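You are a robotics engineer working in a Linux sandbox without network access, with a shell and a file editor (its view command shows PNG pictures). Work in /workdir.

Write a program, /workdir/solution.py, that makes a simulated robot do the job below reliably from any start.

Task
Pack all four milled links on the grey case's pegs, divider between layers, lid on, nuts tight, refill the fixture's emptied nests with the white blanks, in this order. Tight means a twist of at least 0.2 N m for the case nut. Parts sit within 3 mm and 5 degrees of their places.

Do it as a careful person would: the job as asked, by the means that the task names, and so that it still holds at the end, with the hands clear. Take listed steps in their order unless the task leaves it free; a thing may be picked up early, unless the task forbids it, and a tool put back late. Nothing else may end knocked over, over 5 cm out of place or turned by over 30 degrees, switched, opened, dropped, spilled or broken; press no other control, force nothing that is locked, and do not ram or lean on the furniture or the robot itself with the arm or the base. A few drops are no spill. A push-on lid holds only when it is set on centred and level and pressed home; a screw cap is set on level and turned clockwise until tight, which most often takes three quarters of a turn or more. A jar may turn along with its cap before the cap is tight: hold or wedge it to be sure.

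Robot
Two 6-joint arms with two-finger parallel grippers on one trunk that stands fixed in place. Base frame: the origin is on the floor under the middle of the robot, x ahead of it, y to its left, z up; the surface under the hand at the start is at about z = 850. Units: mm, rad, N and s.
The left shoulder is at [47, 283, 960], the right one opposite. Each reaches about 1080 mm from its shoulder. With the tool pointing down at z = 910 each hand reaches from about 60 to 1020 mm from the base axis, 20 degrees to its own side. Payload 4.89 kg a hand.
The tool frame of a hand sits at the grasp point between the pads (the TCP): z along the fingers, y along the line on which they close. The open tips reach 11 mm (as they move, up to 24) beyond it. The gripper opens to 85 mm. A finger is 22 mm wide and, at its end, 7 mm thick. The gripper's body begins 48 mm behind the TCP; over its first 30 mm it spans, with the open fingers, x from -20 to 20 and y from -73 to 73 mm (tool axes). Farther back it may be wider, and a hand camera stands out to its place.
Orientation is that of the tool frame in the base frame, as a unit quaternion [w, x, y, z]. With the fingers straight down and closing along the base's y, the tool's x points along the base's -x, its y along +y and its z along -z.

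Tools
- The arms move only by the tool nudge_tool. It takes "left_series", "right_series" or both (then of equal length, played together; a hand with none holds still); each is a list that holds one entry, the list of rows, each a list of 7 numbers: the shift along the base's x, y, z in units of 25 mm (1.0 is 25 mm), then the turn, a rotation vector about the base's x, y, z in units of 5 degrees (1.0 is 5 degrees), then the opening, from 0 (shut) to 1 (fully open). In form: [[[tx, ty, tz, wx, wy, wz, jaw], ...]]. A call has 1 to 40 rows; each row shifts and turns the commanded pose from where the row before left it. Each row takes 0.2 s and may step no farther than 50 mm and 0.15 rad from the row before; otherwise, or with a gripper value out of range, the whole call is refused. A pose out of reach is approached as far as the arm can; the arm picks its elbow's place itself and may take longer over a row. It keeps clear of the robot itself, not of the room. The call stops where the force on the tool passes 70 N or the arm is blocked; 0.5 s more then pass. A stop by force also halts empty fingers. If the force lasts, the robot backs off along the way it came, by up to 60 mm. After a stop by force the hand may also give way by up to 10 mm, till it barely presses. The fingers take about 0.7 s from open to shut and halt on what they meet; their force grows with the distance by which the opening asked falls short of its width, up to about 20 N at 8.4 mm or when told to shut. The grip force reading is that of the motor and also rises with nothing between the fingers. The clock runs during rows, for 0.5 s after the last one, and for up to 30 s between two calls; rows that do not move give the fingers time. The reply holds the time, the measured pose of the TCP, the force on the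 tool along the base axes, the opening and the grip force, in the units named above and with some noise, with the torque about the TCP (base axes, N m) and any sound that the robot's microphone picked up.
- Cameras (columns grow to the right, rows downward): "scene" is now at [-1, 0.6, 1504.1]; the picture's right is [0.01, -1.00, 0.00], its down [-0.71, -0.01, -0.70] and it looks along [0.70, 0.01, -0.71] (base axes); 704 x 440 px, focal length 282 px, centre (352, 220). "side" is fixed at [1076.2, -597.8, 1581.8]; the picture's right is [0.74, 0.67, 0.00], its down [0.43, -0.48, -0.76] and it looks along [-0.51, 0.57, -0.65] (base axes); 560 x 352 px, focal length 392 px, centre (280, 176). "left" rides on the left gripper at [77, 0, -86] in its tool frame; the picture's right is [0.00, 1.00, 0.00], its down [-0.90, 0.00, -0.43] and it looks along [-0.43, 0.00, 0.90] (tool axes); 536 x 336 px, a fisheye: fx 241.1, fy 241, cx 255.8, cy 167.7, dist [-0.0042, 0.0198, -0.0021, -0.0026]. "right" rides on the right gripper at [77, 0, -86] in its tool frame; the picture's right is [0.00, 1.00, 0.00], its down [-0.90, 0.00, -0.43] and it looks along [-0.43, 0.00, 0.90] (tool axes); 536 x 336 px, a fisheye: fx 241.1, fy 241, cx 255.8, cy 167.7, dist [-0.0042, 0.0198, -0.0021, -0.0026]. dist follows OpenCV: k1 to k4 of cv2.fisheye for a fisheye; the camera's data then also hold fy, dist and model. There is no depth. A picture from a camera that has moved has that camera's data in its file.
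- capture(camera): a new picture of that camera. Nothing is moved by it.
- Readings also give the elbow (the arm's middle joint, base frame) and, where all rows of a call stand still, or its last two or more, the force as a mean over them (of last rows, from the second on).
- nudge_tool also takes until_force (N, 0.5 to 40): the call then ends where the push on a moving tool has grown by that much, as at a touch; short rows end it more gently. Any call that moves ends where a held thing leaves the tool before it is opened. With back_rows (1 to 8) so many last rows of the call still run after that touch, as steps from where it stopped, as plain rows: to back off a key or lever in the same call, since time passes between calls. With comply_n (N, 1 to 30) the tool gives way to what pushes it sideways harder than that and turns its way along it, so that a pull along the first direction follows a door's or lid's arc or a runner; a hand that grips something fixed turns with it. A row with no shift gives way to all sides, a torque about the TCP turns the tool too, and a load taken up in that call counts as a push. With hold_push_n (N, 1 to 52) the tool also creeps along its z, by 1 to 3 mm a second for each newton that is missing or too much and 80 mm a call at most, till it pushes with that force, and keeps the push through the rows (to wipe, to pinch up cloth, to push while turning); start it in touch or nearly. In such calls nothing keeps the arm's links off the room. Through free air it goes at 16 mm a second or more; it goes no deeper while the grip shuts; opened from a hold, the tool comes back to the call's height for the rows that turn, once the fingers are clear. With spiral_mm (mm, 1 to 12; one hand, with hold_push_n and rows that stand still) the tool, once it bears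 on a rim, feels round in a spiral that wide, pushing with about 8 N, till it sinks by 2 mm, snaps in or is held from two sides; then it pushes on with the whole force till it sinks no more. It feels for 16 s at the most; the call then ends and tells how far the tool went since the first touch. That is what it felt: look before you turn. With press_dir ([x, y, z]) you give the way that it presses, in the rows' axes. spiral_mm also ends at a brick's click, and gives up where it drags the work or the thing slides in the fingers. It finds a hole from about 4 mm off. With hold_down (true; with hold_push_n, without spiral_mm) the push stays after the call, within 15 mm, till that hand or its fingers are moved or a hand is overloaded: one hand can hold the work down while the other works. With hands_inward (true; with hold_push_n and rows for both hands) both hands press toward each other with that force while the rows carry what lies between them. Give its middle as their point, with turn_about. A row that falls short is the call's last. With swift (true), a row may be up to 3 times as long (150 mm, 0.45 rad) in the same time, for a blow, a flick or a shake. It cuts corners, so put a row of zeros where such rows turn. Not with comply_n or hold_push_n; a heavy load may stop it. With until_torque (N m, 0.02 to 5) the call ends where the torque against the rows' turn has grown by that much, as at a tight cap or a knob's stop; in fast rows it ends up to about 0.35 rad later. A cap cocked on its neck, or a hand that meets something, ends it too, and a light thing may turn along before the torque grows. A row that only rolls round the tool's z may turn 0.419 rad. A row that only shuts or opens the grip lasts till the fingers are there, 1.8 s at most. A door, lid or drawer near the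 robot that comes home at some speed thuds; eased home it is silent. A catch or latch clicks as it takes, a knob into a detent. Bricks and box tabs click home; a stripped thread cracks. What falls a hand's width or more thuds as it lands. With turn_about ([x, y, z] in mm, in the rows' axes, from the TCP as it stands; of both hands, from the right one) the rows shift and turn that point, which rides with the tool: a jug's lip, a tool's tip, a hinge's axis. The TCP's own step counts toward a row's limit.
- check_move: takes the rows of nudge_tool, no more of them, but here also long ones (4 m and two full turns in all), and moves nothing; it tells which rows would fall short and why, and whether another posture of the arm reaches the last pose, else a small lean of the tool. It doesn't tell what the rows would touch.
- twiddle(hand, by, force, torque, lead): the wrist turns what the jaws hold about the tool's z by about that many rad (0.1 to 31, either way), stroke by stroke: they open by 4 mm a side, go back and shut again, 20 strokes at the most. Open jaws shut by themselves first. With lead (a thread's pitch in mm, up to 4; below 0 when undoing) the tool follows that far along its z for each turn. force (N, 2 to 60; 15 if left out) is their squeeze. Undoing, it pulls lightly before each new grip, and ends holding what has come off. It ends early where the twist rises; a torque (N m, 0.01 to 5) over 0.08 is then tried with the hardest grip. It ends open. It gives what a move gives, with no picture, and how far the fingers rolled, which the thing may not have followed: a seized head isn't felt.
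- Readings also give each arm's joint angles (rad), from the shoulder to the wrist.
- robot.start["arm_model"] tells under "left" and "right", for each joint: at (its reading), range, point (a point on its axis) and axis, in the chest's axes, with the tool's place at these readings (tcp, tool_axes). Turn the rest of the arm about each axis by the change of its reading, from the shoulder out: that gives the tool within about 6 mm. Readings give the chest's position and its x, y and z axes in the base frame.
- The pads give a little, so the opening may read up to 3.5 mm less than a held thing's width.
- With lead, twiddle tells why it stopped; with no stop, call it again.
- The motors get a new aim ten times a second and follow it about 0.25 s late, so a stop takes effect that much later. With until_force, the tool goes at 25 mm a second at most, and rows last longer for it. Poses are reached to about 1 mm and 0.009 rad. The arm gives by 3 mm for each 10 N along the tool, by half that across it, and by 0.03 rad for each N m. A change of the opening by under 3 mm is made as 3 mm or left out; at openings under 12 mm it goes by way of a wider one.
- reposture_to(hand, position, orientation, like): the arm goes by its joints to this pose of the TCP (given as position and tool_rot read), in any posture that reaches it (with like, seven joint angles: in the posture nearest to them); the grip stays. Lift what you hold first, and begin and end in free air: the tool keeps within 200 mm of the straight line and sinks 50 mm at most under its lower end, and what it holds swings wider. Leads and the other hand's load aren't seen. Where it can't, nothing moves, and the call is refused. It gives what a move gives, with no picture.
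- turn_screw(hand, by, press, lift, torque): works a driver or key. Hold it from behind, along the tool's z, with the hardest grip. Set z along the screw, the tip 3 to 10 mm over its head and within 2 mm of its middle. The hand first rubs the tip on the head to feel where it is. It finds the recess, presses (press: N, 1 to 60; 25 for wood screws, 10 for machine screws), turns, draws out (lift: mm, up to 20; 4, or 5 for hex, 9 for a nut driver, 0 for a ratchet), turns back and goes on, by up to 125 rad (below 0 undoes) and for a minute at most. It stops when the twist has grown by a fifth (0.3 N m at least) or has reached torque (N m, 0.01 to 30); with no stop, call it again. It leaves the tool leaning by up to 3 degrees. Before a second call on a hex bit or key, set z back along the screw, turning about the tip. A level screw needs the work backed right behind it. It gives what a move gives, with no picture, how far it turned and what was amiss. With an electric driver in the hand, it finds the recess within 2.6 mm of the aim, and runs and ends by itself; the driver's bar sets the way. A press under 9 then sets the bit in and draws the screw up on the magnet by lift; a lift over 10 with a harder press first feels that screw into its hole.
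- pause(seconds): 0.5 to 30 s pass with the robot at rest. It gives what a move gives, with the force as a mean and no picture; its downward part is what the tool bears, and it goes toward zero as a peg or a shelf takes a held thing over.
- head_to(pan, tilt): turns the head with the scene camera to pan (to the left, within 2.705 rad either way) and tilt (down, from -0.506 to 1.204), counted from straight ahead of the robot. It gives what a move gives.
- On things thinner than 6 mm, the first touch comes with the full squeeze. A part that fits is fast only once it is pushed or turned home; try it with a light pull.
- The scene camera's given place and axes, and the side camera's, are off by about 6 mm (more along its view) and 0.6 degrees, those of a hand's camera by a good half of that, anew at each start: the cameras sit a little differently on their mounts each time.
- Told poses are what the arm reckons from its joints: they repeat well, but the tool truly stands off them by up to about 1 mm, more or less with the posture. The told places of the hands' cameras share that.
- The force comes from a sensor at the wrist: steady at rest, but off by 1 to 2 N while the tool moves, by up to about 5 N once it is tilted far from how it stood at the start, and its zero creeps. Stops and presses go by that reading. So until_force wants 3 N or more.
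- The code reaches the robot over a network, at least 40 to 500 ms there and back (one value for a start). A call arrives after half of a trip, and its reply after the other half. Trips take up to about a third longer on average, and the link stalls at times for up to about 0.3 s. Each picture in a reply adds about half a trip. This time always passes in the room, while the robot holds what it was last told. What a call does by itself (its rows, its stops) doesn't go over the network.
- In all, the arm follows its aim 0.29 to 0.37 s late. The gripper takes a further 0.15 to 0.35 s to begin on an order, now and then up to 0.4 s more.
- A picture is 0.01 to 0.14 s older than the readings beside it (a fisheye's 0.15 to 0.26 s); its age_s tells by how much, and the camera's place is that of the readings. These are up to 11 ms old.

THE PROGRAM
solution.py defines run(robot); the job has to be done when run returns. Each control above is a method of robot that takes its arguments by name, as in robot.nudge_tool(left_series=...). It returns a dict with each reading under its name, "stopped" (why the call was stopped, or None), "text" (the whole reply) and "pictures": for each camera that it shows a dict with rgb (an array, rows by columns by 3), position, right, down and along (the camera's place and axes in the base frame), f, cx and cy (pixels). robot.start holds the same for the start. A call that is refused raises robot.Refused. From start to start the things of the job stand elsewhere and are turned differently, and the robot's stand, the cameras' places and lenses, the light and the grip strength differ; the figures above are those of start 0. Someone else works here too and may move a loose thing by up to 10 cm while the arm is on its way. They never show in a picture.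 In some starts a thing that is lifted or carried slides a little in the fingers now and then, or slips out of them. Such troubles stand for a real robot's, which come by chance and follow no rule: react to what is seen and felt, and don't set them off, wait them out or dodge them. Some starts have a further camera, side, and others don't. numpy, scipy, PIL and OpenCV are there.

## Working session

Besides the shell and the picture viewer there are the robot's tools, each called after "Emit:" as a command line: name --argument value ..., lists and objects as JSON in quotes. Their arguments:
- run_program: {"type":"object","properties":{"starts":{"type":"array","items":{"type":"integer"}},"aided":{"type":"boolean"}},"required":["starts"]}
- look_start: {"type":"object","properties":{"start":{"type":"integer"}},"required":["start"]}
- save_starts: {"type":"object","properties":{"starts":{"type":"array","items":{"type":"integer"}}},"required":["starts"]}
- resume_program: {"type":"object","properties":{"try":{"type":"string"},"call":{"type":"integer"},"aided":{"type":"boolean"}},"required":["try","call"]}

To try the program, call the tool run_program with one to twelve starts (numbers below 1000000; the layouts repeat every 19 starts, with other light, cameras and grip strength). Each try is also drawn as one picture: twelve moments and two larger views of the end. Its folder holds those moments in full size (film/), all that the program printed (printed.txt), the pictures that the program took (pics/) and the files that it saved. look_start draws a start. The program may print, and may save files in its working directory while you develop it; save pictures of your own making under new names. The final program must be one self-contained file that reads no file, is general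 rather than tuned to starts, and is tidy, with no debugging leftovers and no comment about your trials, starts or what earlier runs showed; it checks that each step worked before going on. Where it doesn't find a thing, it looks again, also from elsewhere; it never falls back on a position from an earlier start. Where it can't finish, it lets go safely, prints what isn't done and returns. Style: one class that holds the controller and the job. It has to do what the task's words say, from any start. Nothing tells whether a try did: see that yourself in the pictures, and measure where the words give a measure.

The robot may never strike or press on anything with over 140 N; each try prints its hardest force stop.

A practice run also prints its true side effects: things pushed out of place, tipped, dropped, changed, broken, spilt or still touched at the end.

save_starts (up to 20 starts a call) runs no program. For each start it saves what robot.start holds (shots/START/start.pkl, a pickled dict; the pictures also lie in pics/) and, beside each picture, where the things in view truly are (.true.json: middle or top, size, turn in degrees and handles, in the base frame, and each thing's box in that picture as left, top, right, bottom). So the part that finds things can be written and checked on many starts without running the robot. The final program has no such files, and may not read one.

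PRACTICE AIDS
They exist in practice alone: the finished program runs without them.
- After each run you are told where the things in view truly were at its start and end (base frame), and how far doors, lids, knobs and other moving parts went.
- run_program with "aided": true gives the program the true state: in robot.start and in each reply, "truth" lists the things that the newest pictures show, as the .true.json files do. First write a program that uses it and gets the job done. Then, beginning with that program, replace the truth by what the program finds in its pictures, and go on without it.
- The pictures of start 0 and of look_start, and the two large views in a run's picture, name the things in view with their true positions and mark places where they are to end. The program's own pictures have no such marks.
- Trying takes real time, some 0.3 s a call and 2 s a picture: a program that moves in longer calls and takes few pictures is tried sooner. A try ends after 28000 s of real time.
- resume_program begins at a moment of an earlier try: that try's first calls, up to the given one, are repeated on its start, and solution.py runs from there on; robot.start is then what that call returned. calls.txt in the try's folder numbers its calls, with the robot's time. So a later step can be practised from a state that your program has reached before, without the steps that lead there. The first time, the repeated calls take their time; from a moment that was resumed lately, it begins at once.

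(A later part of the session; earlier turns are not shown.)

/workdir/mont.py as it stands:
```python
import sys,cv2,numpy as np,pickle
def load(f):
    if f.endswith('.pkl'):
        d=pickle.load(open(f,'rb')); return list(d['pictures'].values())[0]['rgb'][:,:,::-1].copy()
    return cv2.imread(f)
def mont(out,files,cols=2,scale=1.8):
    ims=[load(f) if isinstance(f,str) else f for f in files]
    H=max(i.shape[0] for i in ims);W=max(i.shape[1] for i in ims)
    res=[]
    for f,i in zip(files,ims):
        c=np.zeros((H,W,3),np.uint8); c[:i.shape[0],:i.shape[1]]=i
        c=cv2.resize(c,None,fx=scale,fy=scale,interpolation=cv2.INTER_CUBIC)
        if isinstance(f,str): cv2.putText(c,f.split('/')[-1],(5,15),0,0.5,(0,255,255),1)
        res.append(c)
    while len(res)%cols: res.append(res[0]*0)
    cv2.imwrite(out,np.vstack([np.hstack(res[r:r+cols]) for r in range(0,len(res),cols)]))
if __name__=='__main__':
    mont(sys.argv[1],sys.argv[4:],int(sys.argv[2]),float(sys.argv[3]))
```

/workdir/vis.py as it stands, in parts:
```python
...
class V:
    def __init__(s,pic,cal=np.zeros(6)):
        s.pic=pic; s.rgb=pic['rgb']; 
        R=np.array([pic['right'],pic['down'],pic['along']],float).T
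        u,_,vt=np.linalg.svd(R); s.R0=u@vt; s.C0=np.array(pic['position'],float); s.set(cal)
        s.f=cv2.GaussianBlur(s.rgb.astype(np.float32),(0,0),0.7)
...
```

View /workdir/v/a.png

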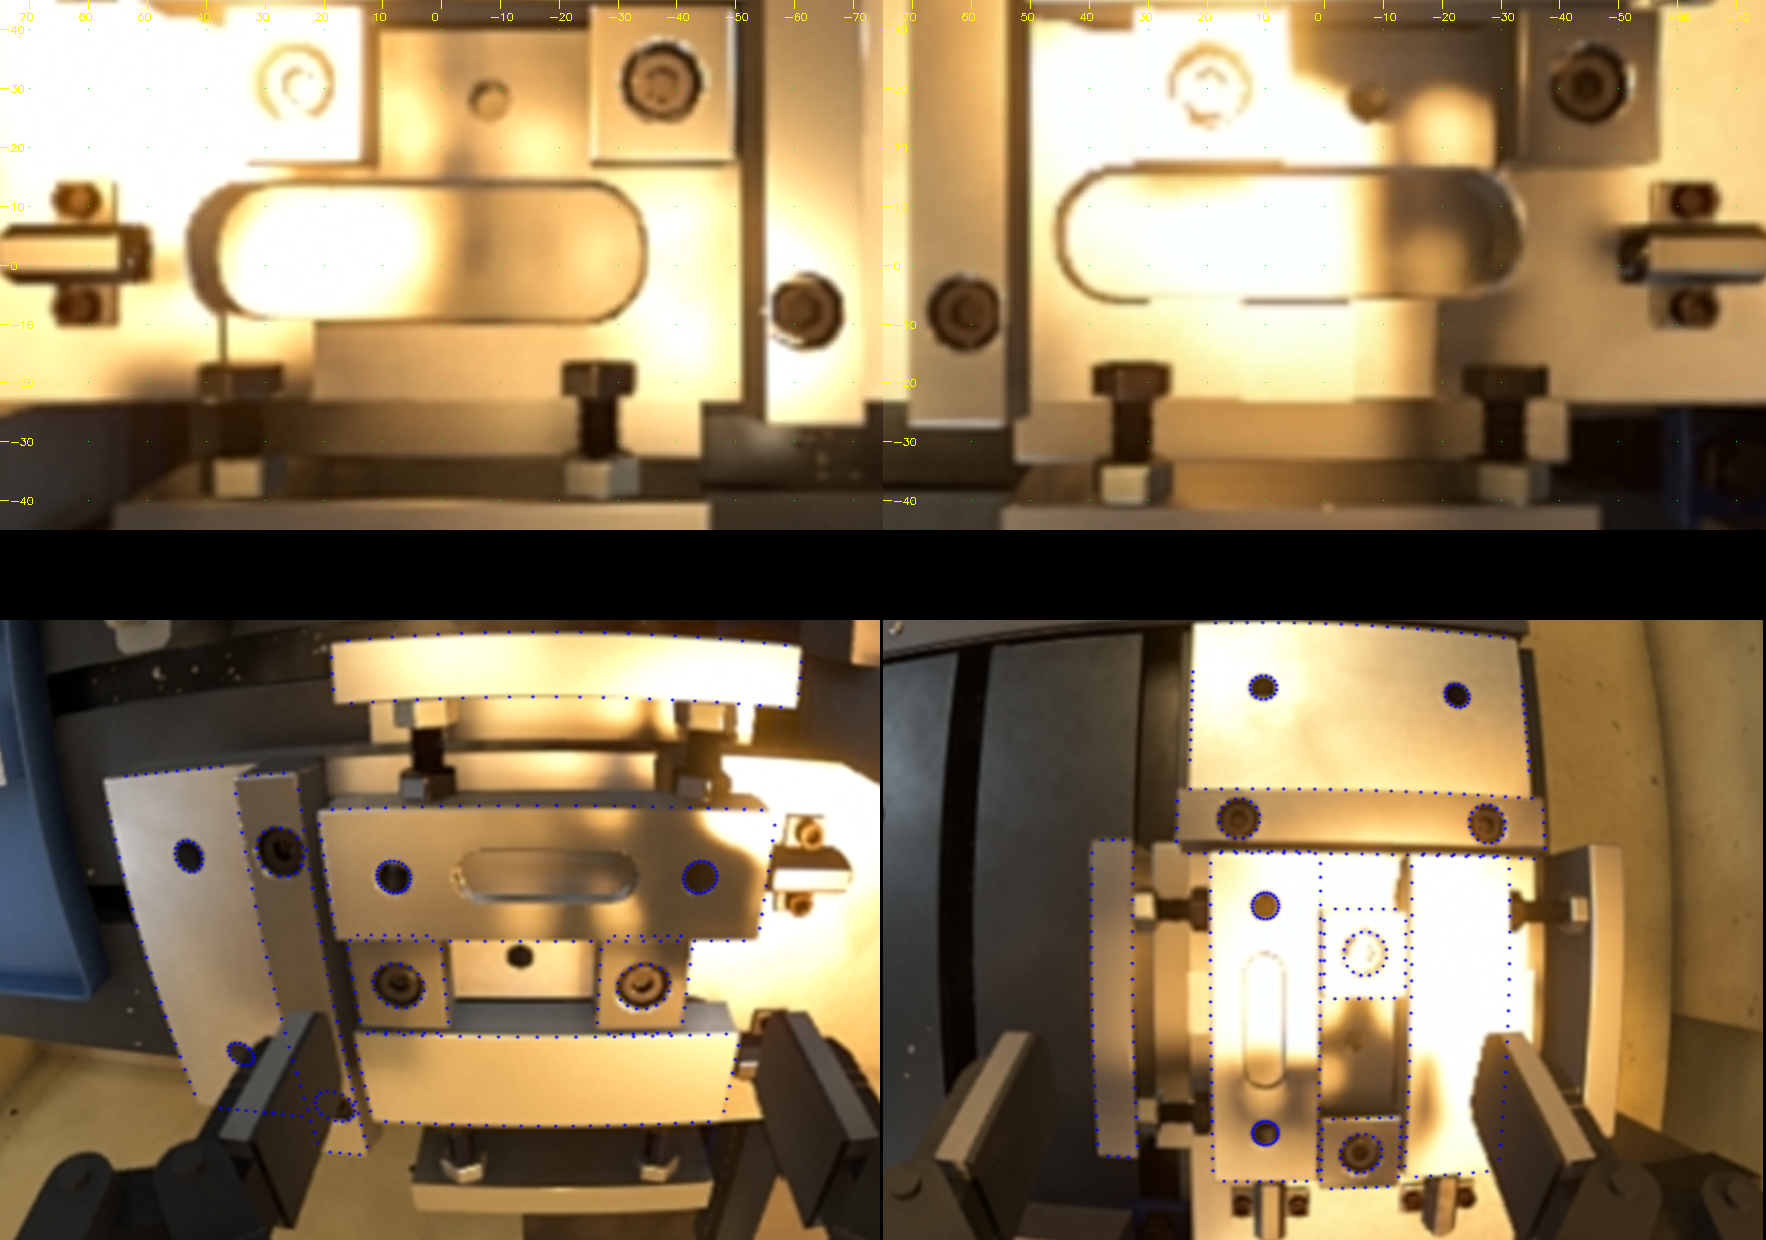

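```bash
cd /workdir; python3 - <<'E'
import pickle,numpy as np
from scipy.spatial.transform import Rotation as Rot
o=[];a=[]
for s in range(19):
    st=pickle.load(open(f'shots/{s}/start.pkl','rb'))
    for h in('left','right'):
        p=st['pictures'][h]; q=st[h+'_tool_rot']; R=Rot.from_quat([q[1],q[2],q[3],q[0]]).as_matrix()
        o.append(R.T@(p['position']-np.array(st[h+'_position']))); a.append(np.r_[R.T@p['right'],R.T@p['along']])
print(np.mean(o,0),np.std(o,0),np.mean(a,0),np.std(a,0))
E
mkdir -p src; cat > src/1_head.py <<'E'
"""Packs the four milled links into their case, closes it and refills the fixture.

Every part is found by matching a model of its edges to the hand cameras' pictures. Before a part
is set down, it and its place are measured in one and the same picture, so that the errors of arm
and camera cancel; the last millimetre is found by feel. Lengths are in mm and angles in degrees
unless a name says otherwise; poses are 4 x 4 matrices in the base frame. A part's own frame has
its origin in the middle of its underside and x along its length.
"""
import itertools
from types import SimpleNamespace

import cv2
import numpy as np
from scipy import fft, ndimage, optimize
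from scipy.spatial.transform import Rotation

HANDS = ("left", "right")
SIDE = {"left": 1, "right": -1}
BENCH_Z = 850.0
FULL_OPENING = 85.3
UP = (0.0, 0.0, 1.0)

# Length, width and height of the parts.
SIZE = {
    "link": (100, 32, 16), "blank": (100, 32, 16), "divider": (134, 104, 4),
    "lid": (142, 112, 4), "nut": (26, 26, 16), "case": (142, 112, 43),
}
GRIP_WIDTH = {"link": 32, "blank": 32, "divider": 14, "lid": 60, "nut": 26}
CASE_FLOOR, CASE_RIM, STUD_TOP, STUD_X = 4.0, 43.0, 59.0, 82.0
PEG_X, PEG_Y, PEG_HEIGHT, KNOB_Y = 29.0, 34.0, 7.0, 36.0
TRAY_FLOOR = 4.0
NEST_FLOOR, NEST_WALL, NEST_PITCH, FIXTURE_TOP = 77.0, 20.0, 356.0, 101.0
NEST_FINGER_GAP = {"right nest": -6.5, "left nest": -11.5}

# How far a pose may stray from its first guess: shifts in mm, turns in degrees.
RESTING = (20, 20, 1.0, 0.1, 0.1, 10)
ON_UNKNOWN_LEVEL = (20, 20, 3.0, 0.1, 0.1, 10)
IN_HAND = (5, 5, 3.0, 1.5, 1.5, 5)

# Columns of an edge model, and the roles of its points.
POINT, TANGENT, FACING, BRIGHTER, ROLE = slice(0, 3), slice(3, 6), slice(6, 9), 9, 10
OUTLINE, HOLE, DETAIL = 0, 1, 2


def frame(x=0.0, y=0.0, z=0.0, yaw=0.0):
    pose = turn((0, 0, yaw))
    pose[:3, 3] = x, y, z
    return pose


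def turn(degrees):
    pose = np.eye(4)
    pose[:3, :3] = cv2.Rodrigues(np.radians(np.asarray(degrees, float)))[0]
    return pose


def small_move(six):
    pose = turn(six[3:])
    pose[:3, 3] = six[:3]
    return pose


def six_of(pose):
    return np.r_[pose[:3, 3], Rotation.from_matrix(pose[:3, :3]).as_rotvec(degrees=True)]


def shifted(pose, x=0.0, y=0.0, z=0.0):
    return frame(x, y, z) @ pose


def carried(pose, points):
    return np.asarray(points, float) @ pose[:3, :3].T + pose[:3, 3]


def yaw_of(pose):
    return float(np.degrees(np.arctan2(-pose[0, 1], pose[1, 1])))


def tilt_of(pose):
    return float(np.degrees(np.arccos(min(1.0, abs(pose[2, 2])))))


def levelled(pose):
    return frame(*pose[:3, 3], yaw_of(pose))


def apart(a, b):
    return float(np.linalg.norm(a[:2, 3] - b[:2, 3]))


def twist_between(a, b):
    """The turn about the vertical between two poses of a part whose ends are alike."""
    return (yaw_of(a) - yaw_of(b) + 90) % 180 - 90


def tool_pose(x, y, z, yaw=0.0, lean=0.0):
    """The fingers point down; a lean brings the camera over them and the wrist the other way."""
    return frame(x, y, z, yaw) @ turn((0, 180 + lean, 0))


def tip_reach(width):
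    """How far the fingertips reach beyond the TCP at this opening."""
    return float(np.interp(width, (13, 25, 32, 38, 51, 65, 85), (25, 24.6, 24, 23.4, 21.3, 18.3, 11.5)))


def box_corners(xs, ys, zs):
    return np.array(list(itertools.product(xs, ys, zs)), float)


def edge(a, b, z, brighter=1, role=OUTLINE, facing=UP, margin=0.0, step=4.0):
    """Points on a level edge; brighter tells whether its left side tends to be the brighter one."""
    a, b = np.array([*a, z], float), np.array([*b, z], float)
    length = np.linalg.norm(b - a)
    tangent = (b - a) / length
    count = max(2, round((length - 2 * margin) / step))
    along = margin + (np.arange(count) + 0.5) * (length - 2 * margin) / count
    return np.c_[a + along[:, None] * tangent, np.tile([*tangent, *facing, brighter, role], (count, 1))]


def rectangle(xs, ys, z, brighter=1, role=OUTLINE, margin=1.5, step=4.0, foot=False):
    """The edges of a top face, or those at the foot of a block, which show from their own side."""
    (x0, x1), (y0, y1) = sorted(xs), sorted(ys)
    corners = [(x0, y0), (x1, y0), (x1, y1), (x0, y1), (x0, y0)]
    outward = [(0, -1, 0), (1, 0, 0), (0, 1, 0), (-1, 0, 0)]
    return np.vstack([edge(corners[i], corners[i + 1], z, brighter, role, outward[i] if foot else UP, margin, step)
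                      for i in range(4)])


def circle(x, y, z, radius, brighter=1, role=OUTLINE, count=16, foot=False):
    angle = np.linspace(0, 2 * np.pi, count, endpoint=False)
    cos, sin, one = np.cos(angle), np.sin(angle), np.ones(count)
    facing = np.c_[cos, sin, 0 * one] if foot else np.tile(UP, (count, 1))
    return np.c_[x + radius * cos, y + radius * sin, z * one, -sin, cos, 0 * one, facing, brighter * one, role * one]


def eared_outline(z, ear_end):
    """The outline that case and lid share: a plate with an ear at each end."""
    plate = rectangle((-71, 71), (-56, 56), z, margin=7)
    ears = [rectangle((s * 66, s * ear_end), (-11, 11), z, margin=5, step=2.0) for s in (1, -1)]
    return np.vstack([plate[np.abs(plate[:, 1]) > 13]] + [e[np.abs(e[:, 0]) > 73] for e in ears])


def nest_model(out, plate_hole, blocks):
    """One end of the fixture, seen from the floor of its near nest; out is the way to that end."""
    plate_end = out * (plate_hole + 25)
    parts = [circle(x, out * plate_hole, 0.4, 4.5, -1, HOLE) for x in (-0.7, 65.5)]
    parts += [circle(x, out * 59.05, 19.5, 5.9, -1, HOLE) for x in (-7.7, 66.7)]
    parts += [edge((x, out * 78), (x, plate_end), 0.4, 0, margin=3) for x in (-24.4, 90.5)]
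    parts += [edge((-24.4, plate_end), (90.5, plate_end), 0.4, 0, margin=3),
              edge((-25.6, out * 67.9), (86, out * 67.9), 19.5, 0, margin=3),
              rectangle((-51.8, -39), (-43.6, 53.1), 15.7),
              rectangle((43, 75), (-50, 50), 16, 0)]
    parts += [circle(29.5, y, 14.2, 6.5, 0) for y in blocks]
    return np.vstack(parts)


def build_models():
    bar = [rectangle((-50, 50), (-16, 16), 16, step=3.0),
           rectangle((-50, 50), (-16, 16), 0, 0, DETAIL, step=6.0, foot=True)]
    pegs = list(itertools.product((PEG_X, -PEG_X), (PEG_Y, -PEG_Y)))
    return {
        "blank": np.vstack(bar),
        "link": np.vstack(bar[:1] + [circle(s * PEG_Y, 0, 16, 3.85, -1, HOLE, 20) for s in (1, -1)]),
        "divider": np.vstack([rectangle((-67, 67), (-52, 52), 4, margin=5)]
                             + [circle(0, s * KNOB_Y, 20, 6.9, 0, DETAIL, 20) for s in (1, -1)]
                             + [circle(x, y, 10, 2.5, 0, DETAIL, 8) for x, y in pegs]),
        "lid": np.vstack([eared_outline(4, 94), rectangle((-30, 30), (-7, 7), 21, -1, DETAIL, 3, 6.0)]
                         + [circle(s * STUD_X, 0, 4, 3.4, -1, HOLE) for s in (1, -1)]),
        "case": np.vstack([eared_outline(CASE_RIM, 93), rectangle((-68, 68), (-53, 53), CASE_RIM, -1, margin=5)]),
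        "nut": np.vstack([circle(0, 0, 16, 12.9, 1, OUTLINE, 36), circle(0, 0, 16, 2.9, -1, HOLE),
                          circle(0, 0, 0, 12.9, 1, DETAIL, 24, foot=True)]),
        "right nest": nest_model(-1, 96.6, (23.5, -36.5)),
        "left nest": nest_model(1, 107.5, (20, -42)),
    }


MODELS = build_models()
CAMERA_MOUNT = frame(77, 0, -86) @ turn((0, -25.5, 0)) @ turn((0, 0, 90))


class LinkPacker:
    """The controller and the job. A step that cannot go on raises RuntimeError."""

    def __init__(self, robot):
        self.robot = robot
        self.readings = dict(robot.start)
        self.jaw = {hand: 1.0 for hand in HANDS}
        self.mount_error = {hand: np.eye(4) for hand in HANDS}
        self.bench = {hand: BENCH_Z for hand in HANDS}
        self.held = {hand: None for hand in HANDS}
        self.overviews = []
        self.case = None
        self.nests = {}
        self.packed = []
        self.free_spots = []
E
cat > src/2_vision.py <<'E'

    # ------------------------------------------------------------------ pictures

    def look(self, hand):
        return self.view_of(hand, self.robot.capture(camera=hand)["pictures"][hand], self.width(hand))

    def view_of(self, hand, picture, width):
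        """A picture with its camera's corrected pose and a map of the pixels that show the room."""
        told = np.eye(4)
        u, _, vt = np.linalg.svd(np.array([picture["right"], picture["down"], picture["along"]], float).T)
        told[:3, :3], told[:3, 3] = u @ vt, picture["position"]
        image = cv2.GaussianBlur(picture["rgb"].astype(np.float32), (0, 0), 0.7)
        view = SimpleNamespace(hand=hand, lens=picture, image=image, told=told,
                               camera=told @ self.mount_error[hand], tool=told @ np.linalg.inv(CAMERA_MOUNT))
        rows, columns = np.indices(image.shape[:2])
        view.clear = np.hypot(columns - picture["cx"], rows - picture["cy"]) < 1.1 * picture["f"]
        view.clear[:3] = view.clear[-3:] = view.clear[:, :3] = view.clear[:, -3:] = False
        view = self.without(view, [carried(view.tool, solid) for solid in self.gripper_solids(width)])
        slope = np.linalg.norm(image[:, 2:] - image[:, :-2], axis=2)[view.clear[:, 1:-1]] / 2
        view.faint = float(np.clip(3.0 * np.percentile(slope, 30), 1.5, 5.0))
        return view

    @staticmethod
    def gripper_solids(width):
        """Convex pieces that cover the gripper, in the tool frame."""
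        half, tip = width / 2, tip_reach(width)
        elbow_y, elbow_z = np.interp(width, (0, 85), (54, 64)), np.interp(width, (0, 85), (-58, -84))
        slices = [
            ((11.5, half, half + 7.5, tip), (11.5, half, half + 14, tip - 38)),
            ((13, half, half + 15, tip - 38), (13, half + 1, half + 32, tip - 48), (13, half + 1, half + 32, tip - 57)),
            ((20, half + 1, half + 14, tip - 42), (20, 5, 21, -77)),
            ((14, half + 18, half + 32, tip - 51), (14, elbow_y - 12, elbow_y + 9, elbow_z)),
            ((22, 0, 42, -52), (38, 0, 42, -80)),
        ]
        return [np.vstack([box_corners((-x, 0, x), (side * y0, side * y1), (z,)) for x, y0, y1, z in piece])
                for piece in slices for side in (1, -1)]

    @staticmethod
    def part_solids(kind, pose):
        length, width, height = SIZE[kind]
        boxes = [(length, width, height)] + ([(188, 22, 4), (60, 14, 22)] if kind == "lid" else [])
        spread = np.linspace(-0.5, 0.5, 5)
        return [carried(pose, box_corners(x * spread, y * spread, (0, z))) for x, y, z in boxes]

    def without(self, view, solids):
        """The view with all that these convex solids hide left out."""
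        hidden = np.zeros(view.clear.shape, np.uint8)
        for solid in solids:
            cv2.fillConvexPoly(hidden, cv2.convexHull(np.round(self.project(view, solid)).astype(np.int32)), 1)
        clear = view.clear & (cv2.dilate(hidden, np.ones((5, 5), np.uint8)) == 0)
        return SimpleNamespace(**{**vars(view), "clear": clear})

    @staticmethod
    def project(view, points):
        local = (points - view.camera[:3, 3]) @ view.camera[:3, :3]
        lens = view.lens
        radius = np.hypot(local[..., 0], local[..., 1]) + 1e-9
        angle = np.minimum(np.arctan2(radius, local[..., 2]), 1.45)
        scale = angle * np.polyval([*lens["dist"][::-1], 1.0], angle ** 2) / radius
        return local[..., :2] * scale[..., None] * (lens["f"], lens["fy"]) + (lens["cx"], lens["cy"])

    @staticmethod
    def shows(view, pixels):
        height, width = view.clear.shape
        columns, rows = np.moveaxis(np.round(pixels).astype(int), -1, 0)
        return view.clear[np.clip(rows, 0, height - 1), np.clip(columns, 0, width - 1)]

    def colour(self, view, pose, points):
        """The median colour at these points of a part, or None where too few of them show."""
        pixels = self.project(view, carried(pose, points))
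        columns, rows = np.round(pixels[self.shows(view, pixels)]).astype(int).T
        return np.median(view.image[rows, columns], axis=0) + 1.0 if len(rows) >= 3 else None

    # ------------------------------------------------------------------ edge models

    def visible_edges(self, view, model, pose, inside=None):
        """The model's points that the camera can see; inside is the case that the part lies in."""
        points = carried(pose, model[:, POINT])
        sight = view.camera[:3, 3] - points
        facing = np.sum(sight * (model[:, FACING] @ pose[:3, :3].T), axis=1) / np.linalg.norm(sight, axis=1)
        seen = (facing > 0.15) & self.shows(view, self.project(view, points))
        if inside is not None:
            rise = (inside[2, 3] + CASE_RIM - points[:, 2:]) / sight[:, 2:]
            at_rim = carried(np.linalg.inv(inside), points + sight * rise)
            seen &= (np.abs(at_rim[:, 0]) < 66.5) & (np.abs(at_rim[:, 1]) < 51.5)
        return model[seen]

    def measure_edges(self, view, model, pose, radius):
        """For each model point: the nearest fitting edge across it, its normal and a weight."""
        points = carried(pose, model[:, POINT])
        pixels = self.project(view, points)
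        along = self.project(view, points + 0.1 * model[:, TANGENT] @ pose[:3, :3].T) - pixels
        along /= np.linalg.norm(along, axis=1, keepdims=True)
        normal = np.c_[along[:, 1], -along[:, 0]]
        steps = np.arange(-radius - 0.75, radius + 0.8, 0.25)
        profiles = []
        for aside in (-0.8, 0.0, 0.8):
            at = (pixels + aside * along)[:, None] + normal[:, None] * steps[:, None]
            profiles.append(cv2.remap(view.image, at.astype(np.float32), None, cv2.INTER_CUBIC))
        profile = sum(profiles) / 3
        slope, steps = profile[:, 4:] - profile[:, :-4], steps[2:-2]
        strength = np.linalg.norm(slope, axis=2)
        crosswise = np.linalg.norm(profiles[2] - profiles[0], axis=2)[:, 2:-2] / 1.6
        merit = np.sqrt(strength) * np.exp(-0.5 * (steps / (0.6 * radius)) ** 2)
        merit *= np.where(slope.sum(axis=2) * model[:, BRIGHTER, None] < 0, 0.5, 1.0)
        merit *= (strength > view.faint) & (crosswise < 0.6 * strength)
        merit = merit[:, 1:-1] * ((strength[:, 1:-1] >= strength[:, :-2]) & (strength[:, 1:-1] > strength[:, 2:]))
        index, best = np.arange(len(points)), merit.argmax(axis=1) + 1
        before, peak, after = (strength[index, best + k] for k in (-1, 0, 1))
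        offset = steps[best] + 0.125 * np.clip((before - after) / np.minimum(before - 2 * peak + after, -1e-6), -1, 1)
        weight = (merit.max(axis=1) > 0) * np.minimum(1.0, peak / (4 * view.faint))
        return pixels + normal * offset[:, None], normal, weight

    def fit(self, view, kind, guess, freedom=RESTING, inside=None, radii=(5, 3.5, 2.5, 1.5, 1.5)):
        """Refines a part's pose on the picture's edges and tells how well the result is borne out."""
        pose, whole = guess, MODELS[kind]
        stiffness = np.diag(1.0 / np.square(freedom))
        if kind == "nut":
            stiffness[5, 5] = 100.0
        for radius in radii:
            model = self.visible_edges(view, whole, pose, inside)
            if len(model) < 12:
                return SimpleNamespace(kind=kind, pose=guess, support=0.0, holes=0.0, seen=0.0, doubt=np.inf)
            found, normal, weight = self.measure_edges(view, model, pose, radius)

            def misses(trial):
                return np.sum((self.project(view, carried(trial, model[:, POINT])) - found) * normal, axis=1)

            miss = misses(pose)
            jacobian = np.stack([(misses(pose @ small_move(0.01 * unit)) - miss) / 0.01 for unit in np.eye(6)], axis=1)
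            for _ in range(4):
                trust = weight / (1 + (4 * miss / radius) ** 2) / 0.5 ** 2
                information = jacobian.T @ (jacobian * trust[:, None]) + stiffness
                pull = jacobian.T @ (trust * miss) + stiffness @ six_of(np.linalg.inv(guess) @ pose)
                pose = pose @ small_move(-np.linalg.solve(information, pull))
                miss = misses(pose)
        matched = (weight > 0) & (np.abs(miss) < 0.9)
        main, holes = model[:, ROLE] != DETAIL, model[:, ROLE] == HOLE
        spread = np.sqrt(np.diag(np.linalg.inv(information)))
        return SimpleNamespace(
            kind=kind, pose=pose,
            support=matched[main].sum() / max(main.sum(), 1),
            holes=matched[holes].sum() / max(holes.sum(), 1),
            seen=main.sum() / np.sum(whole[:, ROLE] != DETAIL),
            doubt=float(max(spread[0], spread[1], spread[5] * (kind != "nut"))))

    def edge_directions(self, view, xs, ys, z):
        """Edge directions on a level plane, as complex numbers of twice their angle."""
        points = np.stack(np.broadcast_arrays(xs[:, None], ys[None, :], z), axis=-1)
        pixels = self.project(view, points)
        pixels_per_cell = (xs[1] - xs[0]) * view.lens["f"] / np.linalg.norm(points - view.camera[:3, 3], axis=-1)
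        plan = cv2.remap(view.image, pixels.astype(np.float32), None, cv2.INTER_LINEAR)
        slope = cv2.Sobel(plan, cv2.CV_32F, 0, 1, scale=1 / 8) + 1j * cv2.Sobel(plan, cv2.CV_32F, 1, 0, scale=1 / 8)
        energy = np.sum(np.abs(slope) ** 2, axis=2) + (1.5 * view.faint * pixels_per_cell) ** 2
        return (np.sum(slope ** 2, axis=2) / energy * self.shows(view, pixels)).astype(np.complex64)

    def candidates(self, view, kind, centre, reach, swing, cell, count):
        """The level poses around centre at which the part's outline matches the picture best."""
        model = MODELS[kind][MODELS[kind][:, ROLE] != DETAIL]
        radius = np.hypot(model[:, 0], model[:, 1]).max()
        size = fft.next_fast_len(int(2 * (reach + radius) / cell) + 4)
        offsets = (np.arange(size) - size // 2) * cell
        xs, ys = centre[0, 3] + offsets, centre[1, 3] + offsets
        levels = np.round(model[:, 2] / 8)
        layers = [(model[levels == level], fft.fft2(self.edge_directions(
            view, xs, ys, centre[2, 3] + model[levels == level, 2].mean()))) for level in np.unique(levels)]
        steps = 0 if kind == "nut" else int(np.ceil(swing / np.degrees(1.8 * cell / radius)))
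        best, best_yaw = np.full((size, size), -1.0), np.zeros((size, size))
        for yaw in yaw_of(centre) + np.linspace(-swing, swing, 2 * steps + 1) * (steps > 0):
            spin, product = np.exp(1j * np.radians(yaw)), 0
            for points, spectrum in layers:
                at = (points[:, 0] + 1j * points[:, 1]) * spin / cell
                template = np.zeros((size, size), np.complex64)
                np.add.at(template, (np.round(at.real).astype(int), np.round(at.imag).astype(int)),
                          -((points[:, 3] + 1j * points[:, 4]) * spin) ** 2)
                product = product + spectrum * np.conj(fft.fft2(template))
            score = fft.ifft2(product).real / len(model)
            best_yaw[score > best] = yaw
            best = np.maximum(best, score)
        best[np.maximum.outer(np.abs(offsets), np.abs(offsets)) > reach] = -1
        rows, columns = np.nonzero((best == ndimage.maximum_filter(best, int(8 / cell) | 1)) & (best > 0.08))
        order = np.argsort(-best[rows, columns])[:count]
        return [frame(xs[i], ys[j], centre[2, 3], best_yaw[i, j]) for i, j in zip(rows[order], columns[order])]

    def looks_right(self, view, found):
        """Whether colours and holes agree with the kind of part that was matched."""
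        kind, pose = found.kind, found.pose
        if kind not in SIZE or kind == "case":
            return True
        if kind == "link":
            return found.holes > 0.45
        length, width, height = SIZE[kind]
        spread = np.array((-0.35, -0.2, 0.2, 0.35))
        top = self.colour(view, pose, box_corners(length * spread * (0.9 if kind == "nut" else 1), width * spread, (height,)))
        if top is None:
            return False
        red, green, blue = top
        if kind == "divider":
            return red > 1.4 * green and red > 2.0 * blue
        if kind == "nut":
            return found.holes > 0.3 and 0.95 * green < red < 1.8 * green and green > 1.5 * blue
        if kind == "lid":
            handle = self.colour(view, pose, box_corners((-20, -10, 0, 10, 20), (-2, 2), (20,)))
            return red < 1.5 * green and (handle is None or handle.sum() < 0.8 * top.sum())
        around = self.colour(view, pose, rectangle((-56, 56), (-24, 24), 0)[:, POINT])
        return (found.holes_like_link < 0.45 and around is not None and red < 1.5 * blue
                and top.sum() > 1.15 * around.sum() and around[2] / around[0] < 1.45 * blue / red)

    def search(self, view, kind, centre, reach, swing=90.0, freedom=RESTING, inside=None, count=8):
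        """All parts of this kind within reach of centre, the best matched first."""
        distance = np.linalg.norm(view.camera[:3, 3] - centre[:3, 3])
        cell = float(np.clip(max(distance / 170, reach / 200), 1.0, 2.2))
        results = []
        for guess in self.candidates(view, kind, centre, reach, swing, cell, count):
            found = self.fit(view, kind, guess, freedom, inside)
            if found.support < 0.55 or found.seen < 0.3 or found.doubt > 1.5:
                continue
            if kind == "blank":
                found.holes_like_link = self.fit(view, "link", found.pose, (0.05,) * 6, radii=(1.5,)).holes
            if self.looks_right(view, found):
                results.append(found)
        results.sort(key=lambda found: -(found.support - 0.3) * np.sqrt(found.seen))
        gap = 20 if kind in ("nut", "link", "blank") else 80
        return [a for i, a in enumerate(results) if all(apart(a.pose, b.pose) > gap for b in results[:i])]
E
cat > dev.py <<'E'
import pickle,glob,json,sys,os,cv2,numpy as np,importlib.util,types
def loadsol(files=None):
    src=''.join(open(f).read() for f in (files or sorted(glob.glob('/workdir/src/[0-9]_*.py'))))
    m=types.ModuleType('sol'); exec(compile(src,'sol','exec'),m.__dict__); return m
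S=loadsol()
class FR:
    def __init__(s,st): s.start=st
def packer(st=None):
    return S.LinkPacker(FR(st or pickle.load(open('/workdir/shots/0/start.pkl','rb'))))
def pkl(P,f):
    d=pickle.load(open(f,'rb')); h=list(d['pictures'])[0]
    return P.view_of(h,d['pictures'][h],d['last'][h+'_gripper_width'])
def png(P,f,width=85.3):
    pic=json.load(open(f[:-4]+'.json')); pic['rgb']=cv2.imread(f)[:,:,::-1].copy(); pic['dist']=np.array(pic['dist'])
    return P.view_of('left' if 'left' in os.path.basename(f) else 'right',pic,width)
def draw(P,v,items=(),sc=2,mask=True,inside=None):
    im=cv2.resize(v.lens['rgb'][:,:,::-1],None,fx=sc,fy=sc,interpolation=cv2.INTER_CUBIC)
    if mask:
        cs,_=cv2.findContours(cv2.resize(v.clear.astype(np.uint8),None,fx=sc,fy=sc,interpolation=0),cv2.RETR_LIST,1); cv2.drawContours(im,cs,-1,(255,0,255),1)
    for it in items:
        k,T=(it.kind,it.pose) if hasattr(it,'kind') else it
        M=P.visible_edges(v,S.MODELS[k],T,inside)
        for u in P.project(v,S.carried(T,M[:,:3])): cv2.circle(im,tuple(((u*sc+(sc-1)/2)*16).astype(int)),14,(0,255,0),-1,cv2.LINE_AA,4)
    return im
def d(f): return f'{f.kind} {np.round(f.pose[:3,3],1)} yaw {S.yaw_of(f.pose):.2f} tilt {S.tilt_of(f.pose):.2f} sup {f.support:.2f} holes {f.holes:.2f} seen {f.seen:.2f} doubt {f.doubt:.2f}'
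E
cat > t1.py <<'E'
from dev import *
import mont,time
P=packer()
c=np.load('calL0.npy'); P.mount_error['left']=S.small_move(np.r_[c[:3],np.degrees(c[3:]/200)]); P.mount_error['right']=S.small_move(np.r_[-.88,-.92,.48,np.degrees(np.array([-.31,.43,-1.48])/200)])
ims=[]
for f,k,c in [('runs/005_start0/R_held.pkl','right nest',(806,101,927)),('runs/005_start0/L_held.pkl','left nest',(806,457,927)),('runs/004_start0/jaw0.16.pkl','lid',(446,-186,850)),('runs/004_start0/jaw0.6.pkl','lid',(446,-186,850)),('runs/002_start0/case_hi.pkl','case',(640,0,850)),('runs/002_start0/fix.pkl','right nest',(820,120,927))]:
    v=pkl(P,f); t=time.time(); r=P.search(v,k,S.frame(*c),110,12 if 'nest' in k else 90); print(f,round(time.time()-t,2),v.faint,[d(x) for x in r]); ims.append(draw(P,v,r,1.2))
mont.mont('v/a.png',ims,3,1)
E
python3 t1.py
```

```text
[ 7.65383785e+01 -4.31620082e-02 -8.62769758e+01] [0.46654825 0.35050201 0.85535394] [ 1.36634727e-04  1.00000117e+00  1.89222700e-05 -4.30360284e-01
  3.52502759e-05  9.02670173e-01] [1.07979241e-03 5.99522767e-06 9.79218623e-04 9.26973954e-04
 1.06777552e-03 4.42921221e-04]
runs/005_start0/R_held.pkl 0.3 2.041147232055664 ['right nest [806.1 100.7 927.1] yaw 0.03 tilt 0.06 sup 0.91 holes 0.88 seen 0.77 doubt 0.08']
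runs/005_start0/L_held.pkl 0.31 1.8719319105148315 ['left nest [806.  456.4 927.2] yaw 0.01 tilt 0.06 sup 0.90 holes 0.91 seen 0.79 doubt 0.08']
runs/004_start0/jaw0.16.pkl 0.17 2.0887250900268555 ['lid [ 445.1 -185.8  850.8] yaw -89.23 tilt 0.02 sup 1.00 holes 1.00 seen 0.49 doubt 0.89']
runs/004_start0/jaw0.6.pkl 0.16 2.1281657218933105 ['lid [ 445.3 -186.   850.9] yaw -89.32 tilt 0.01 sup 1.00 holes 1.00 seen 0.66 doubt 0.26']
runs/002_start0/case_hi.pkl 0.16 2.945560932159424 ['case [654.9 -24.9 850.3] yaw 0.19 tilt 0.03 sup 0.93 holes 0.00 seen 1.00 doubt 0.11']
runs/002_start0/fix.pkl 0.14 2.4685440063476562 ['right nest [805.7 100.7 928. ] yaw -0.08 tilt 0.07 sup 0.94 holes 0.98 seen 1.00 doubt 0.28']
```

View /workdir/v/a.png

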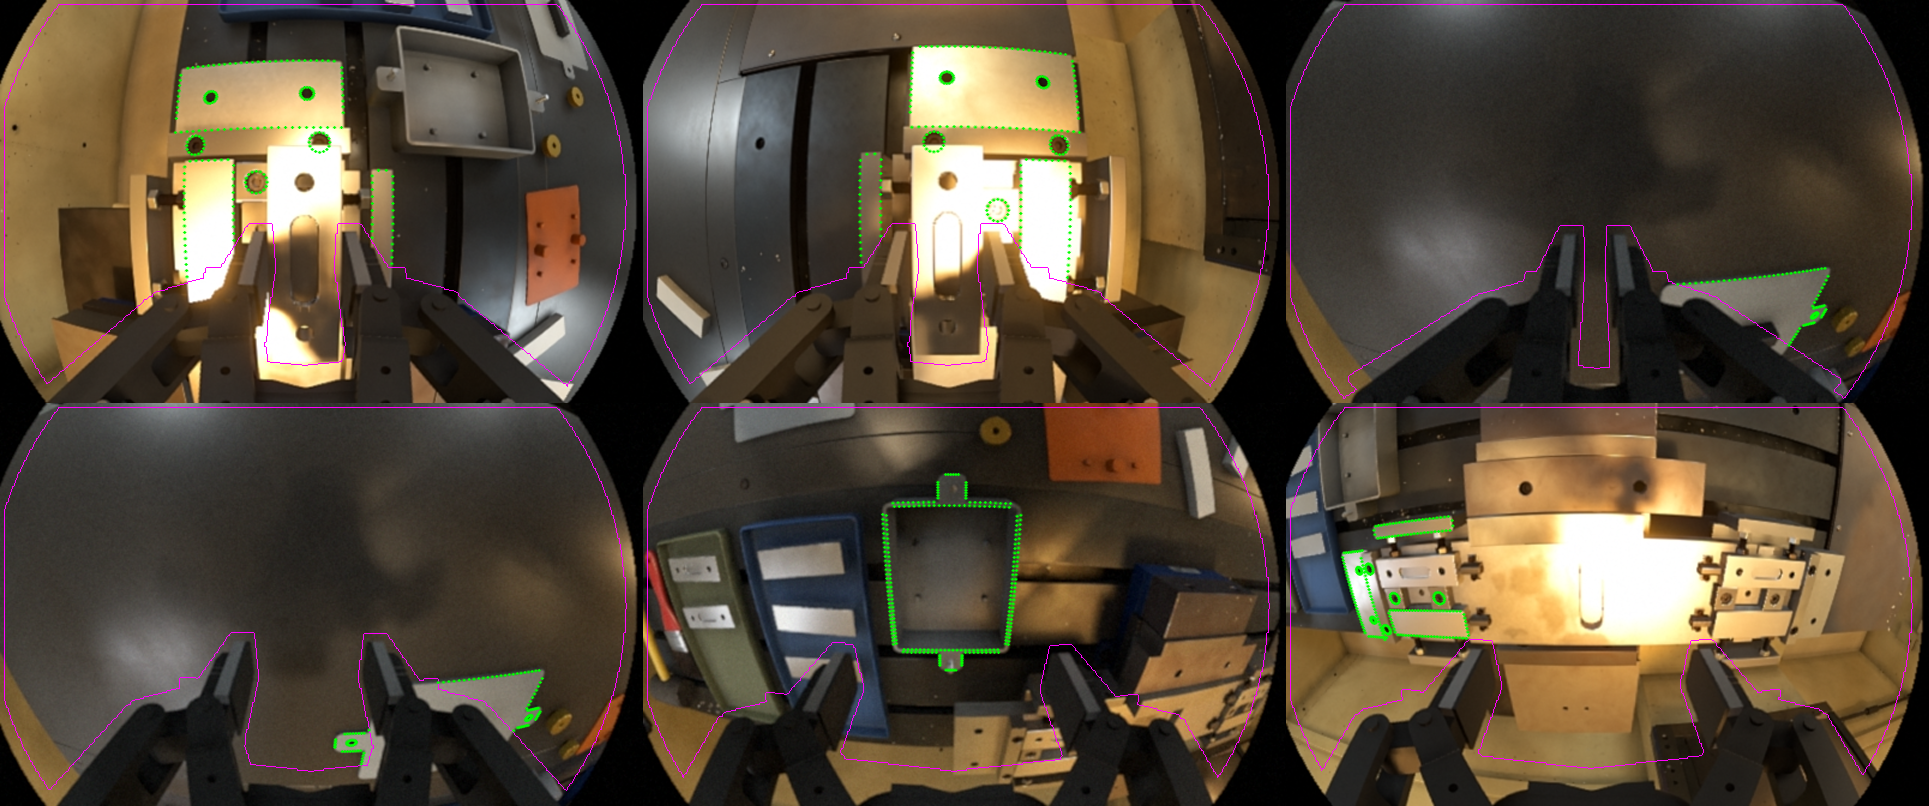

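```bash
cd /workdir; cat > t2.py <<'E'
from dev import *
import mont,time
N={'lid':'case lid','divider':'case divider','nut':'case nut','blank':'white blank','case':'link case','link':'milled link'}
t0=time.time()
for s in map(int,sys.argv[1:]):
    st=pickle.load(open(f'shots/{s}/start.pkl','rb')); P=packer(st)
    th={}
    for f in glob.glob(f'shots/{s}/pics/*.true.json'):
        for t in json.load(open(f))['things']: th[(t['name'],tuple(t.get('centre',[])))]=t
    for h in S.HANDS:
        v=P.view_of(h,st['pictures'][h],85.3); o=[]
        for k in N:
            c=S.frame(v.camera[0,3]+200,v.camera[1,3],854 if k=='link' else 850)
            r=P.search(v,k,c,380,count=20 if k=='nut' else 10)
            for x in r:
                ds=[np.hypot(*(np.array(t['centre'][:2])-x.pose[:2,3])) for (n,_),t in th.items() if n==N[k]]
                dd=min(ds+[999]); o.append(f"{k[:3]}{'' if dd<15 else ' FALSE'+str(np.round(x.pose[:2,3]))}:{x.support:.2f}")
        print(s,h,round(v.faint,1),' '.join(o))
print(time.time()-t0)
E
python3 t2.py 0 1 2 3 4 5 6 7 8 9 10 11 12 13 14 15 16 17 18
```

```text
0 left 1.6 div:1.00 nut:1.00 nut:0.96 bla:1.00 bla:1.00 cas:0.77 cas FALSE[899.  61.]:0.72 cas FALSE[871. 198.]:0.61
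0 right 2.7 lid:0.93 div:1.00 nut:1.00 nut:1.00 cas FALSE[ 790. -179.]:0.66 cas:0.65 lin:1.00
1 left 3.3 div:1.00 div FALSE[762. 212.]:0.75 nut:1.00 nut FALSE[680. 300.]:0.65 bla:1.00 bla:0.99 cas:0.78 cas FALSE[954. 440.]:0.64
1 right 2.5 lid:1.00 div:1.00 nut:1.00 nut:1.00 bla:0.99 cas FALSE[941.  52.]:0.70 cas:0.61 cas FALSE[ 814. -217.]:0.55 lin:0.93
2 left 2.2 lid FALSE[963. 210.]:0.55 div:1.00 div FALSE[904. 201.]:0.62 nut:1.00 nut:0.92 nut FALSE[912.  84.]:0.63 nut FALSE[946. 400.]:0.58 bla:1.00 bla:1.00 bla FALSE[510. 258.]:0.74 cas:0.90 lin FALSE[905. 463.]:0.68
2 right 2.1 lid:0.99 lid FALSE[ 754. -190.]:0.56 div:1.00 nut:1.00 nut:1.00 bla:1.00 cas:0.96 cas FALSE[ 792. -179.]:0.61 lin:1.00
3 left 1.5 div:1.00 div FALSE[899. 215.]:0.67 nut:1.00 nut:1.00 nut FALSE[973. 298.]:0.69 bla:1.00 bla:0.87 bla FALSE[717. -65.]:0.79 cas:0.82
3 right 1.5 lid:1.00 div:1.00 nut:1.00 nut:1.00 bla:0.92 cas:0.86 cas FALSE[ 812. -276.]:0.59
4 left 2.1 div:1.00 nut:1.00 nut:0.81 bla:0.88 bla:0.73 cas:0.63 cas FALSE[942. 479.]:0.60 cas FALSE[937. 189.]:0.57 lin FALSE[713. 258.]:0.68 lin FALSE[932. 484.]:0.62
4 right 1.8 lid:0.98 lid FALSE[ 801. -191.]:0.61 div:0.97 nut:1.00 nut:1.00 cas:0.96 cas FALSE[ 821. -175.]:0.60 lin:1.00
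5 left 2.0 div:1.00 nut:1.00 nut:1.00 nut FALSE[1007.  305.]:0.69 nut FALSE[995. -25.]:0.58 bla:1.00 bla:0.98 bla FALSE[676. -80.]:0.79 cas FALSE[955. 388.]:0.83 cas:0.72 cas FALSE[947.  91.]:0.61 lin FALSE[983. 307.]:0.62
5 right 2.3 lid:0.99 div:0.99 nut:1.00 nut:1.00 bla:1.00 lin:1.00
6 left 1.9 div:1.00 div FALSE[1016.  521.]:0.68 div FALSE[908. 352.]:0.65 nut FALSE[985. 440.]:0.69 nut FALSE[1038.  544.]:0.63 bla:0.99 bla:0.71 cas FALSE[960. 522.]:0.65
6 right 2.1 lid:1.00 div:1.00 nut:1.00 nut:1.00 bla:0.99 cas FALSE[ 916. -128.]:0.64 cas FALSE[ 806. -128.]:0.57
7 left 1.7 div:1.00 nut:1.00 nut:1.00 nut FALSE[927. -13.]:0.69 bla:1.00 bla:0.96 cas:0.73 cas FALSE[865. 215.]:0.56 cas FALSE[920. 370.]:0.56
7 right 3.5 lid:0.99 div:0.99 nut:1.00 nut:1.00 bla:1.00 cas:0.88 lin:1.00 lin:0.99
8 left 3.3 div:1.00 div FALSE[764. 171.]:0.70 div FALSE[858. 361.]:0.71 div FALSE[869. 228.]:0.55 nut:1.00 nut:1.00 bla:1.00 bla:0.88 bla FALSE[598. 129.]:0.73 cas FALSE[917. 382.]:0.72 cas FALSE[931. 119.]:0.63 cas FALSE[809. 353.]:0.69
8 right 1.8 lid:1.00 div:1.00 nut:1.00 nut:1.00 bla:0.98 cas FALSE[ 873. -285.]:0.67 cas FALSE[ 702. -129.]:0.57
9 left 2.1 div:1.00 div FALSE[886. 159.]:0.71 nut:1.00 nut:1.00 bla:0.98 bla:0.79 cas:0.85 lin FALSE[705. -98.]:0.69 lin FALSE[967.  22.]:0.57
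9 right 1.6 lid:0.94 div:1.00 nut:1.00 nut:1.00 bla:0.98 cas:0.79 cas FALSE[ 762. -231.]:0.63 lin FALSE[734.   3.]:0.72
10 left 3.6 div:1.00 div FALSE[707. 270.]:0.74 nut:0.98 nut:0.92 nut FALSE[925.  85.]:0.67 nut FALSE[926. 427.]:0.62 nut FALSE[923. 511.]:0.60 bla:1.00 bla:0.93 cas:0.85 cas FALSE[894. 486.]:0.66 cas FALSE[864. 317.]:0.58 lin FALSE[883. 490.]:0.59
10 right 2.9 lid:0.97 div:1.00 nut:1.00 nut:1.00 cas:0.72 cas FALSE[ 826. -182.]:0.61 lin:1.00
11 left 3.8 div:1.00 div FALSE[1077.  251.]:0.76 div FALSE[957. 452.]:0.59 div FALSE[866. 457.]:0.58 nut FALSE[860. 379.]:0.65 nut FALSE[902. 409.]:0.63 nut FALSE[869. 414.]:0.56 bla:1.00 bla:1.00 cas FALSE[986. 453.]:0.55 lin FALSE[900. 442.]:0.73
11 right 2.5 lid:1.00 div:1.00 nut:1.00 nut:1.00 bla:0.98 cas FALSE[ 787. -186.]:0.69 cas:0.60
12 left 2.5 div:1.00 div FALSE[851. 281.]:0.70 div FALSE[969. 123.]:0.56 nut:1.00 nut:1.00 bla:1.00 bla:0.87 cas:0.67 cas FALSE[739. 355.]:0.59 lin FALSE[714. 219.]:0.67
12 right 2.6 lid:0.93 div:1.00 nut:1.00 nut:1.00 bla:0.99 cas:0.74 cas FALSE[942.  61.]:0.68 cas FALSE[ 813. -222.]:0.62 lin:1.00 lin FALSE[933.  76.]:0.59
13 left 1.6 div:1.00 nut:1.00 nut:1.00 nut FALSE[946. 260.]:0.67 nut FALSE[932. -64.]:0.62 nut FALSE[932. 293.]:0.58 bla:0.95 bla:0.88 bla FALSE[524. 220.]:0.70 bla FALSE[ 634. -122.]:0.58 cas:0.66 cas FALSE[870. 169.]:0.59
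13 right 2.1 lid:0.98 div:1.00 nut:1.00 nut:1.00 nut FALSE[924. -48.]:0.59 bla:1.00 cas:0.97 cas FALSE[ 795. -327.]:0.57 lin:1.00 lin:1.00
14 left 2.2 div:1.00 div FALSE[986. 224.]:0.57 nut:1.00 nut:0.85 nut FALSE[977.  89.]:0.62 bla:1.00 bla:1.00 cas:0.78 cas FALSE[938. 198.]:0.55
14 right 2.1 lid:0.99 lid FALSE[ 799. -182.]:0.56 div:1.00 nut:1.00 nut:1.00 bla:1.00 cas:0.97 cas FALSE[ 841. -179.]:0.62 lin:1.00
15 left 1.6 lid:1.00 div:1.00 div FALSE[888.  57.]:0.69 nut:1.00 nut:1.00 bla:1.00 bla:0.79 cas FALSE[858. -66.]:0.72
15 right 2.1 lid:1.00 div:1.00 nut:1.00 nut:1.00 bla:1.00 cas FALSE[915. -26.]:0.60 cas FALSE[ 852. -316.]:0.58 cas FALSE[ 704. -179.]:0.56 cas FALSE[ 795. -192.]:0.56 lin:1.00
16 left 2.0 div:1.00 nut:1.00 nut:1.00 nut FALSE[944. 150.]:0.62 bla:1.00 bla:1.00 cas:0.75 cas FALSE[892. 206.]:0.59
16 right 1.6 lid:1.00 div:1.00 nut:1.00 nut:1.00 bla:1.00 cas:0.76 cas FALSE[ 824. -177.]:0.70 lin:1.00
17 left 1.9 div:1.00 div FALSE[1001.  131.]:0.60 nut:1.00 nut:1.00 bla:1.00 bla:0.94 cas:0.59 cas FALSE[942. 258.]:0.56 lin FALSE[984. -41.]:0.75
17 right 1.8 lid:0.96 div:0.99 nut:1.00 nut:1.00 cas:0.86 cas FALSE[ 841. -282.]:0.66 lin:1.00
18 left 2.2 div:1.00 div FALSE[912. 207.]:0.68 nut:1.00 nut:1.00 bla:0.93 bla FALSE[721. -80.]:0.79 bla:0.69 cas:0.87 cas FALSE[1002.  373.]:0.62 cas FALSE[972. 109.]:0.60 cas FALSE[778. 158.]:0.59
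18 right 1.9 lid:0.98 div:1.00 nut:1.00 nut:1.00 bla:0.99 cas:0.95 cas FALSE[ 895. -285.]:0.58 lin:1.00
53.12079620361328
```

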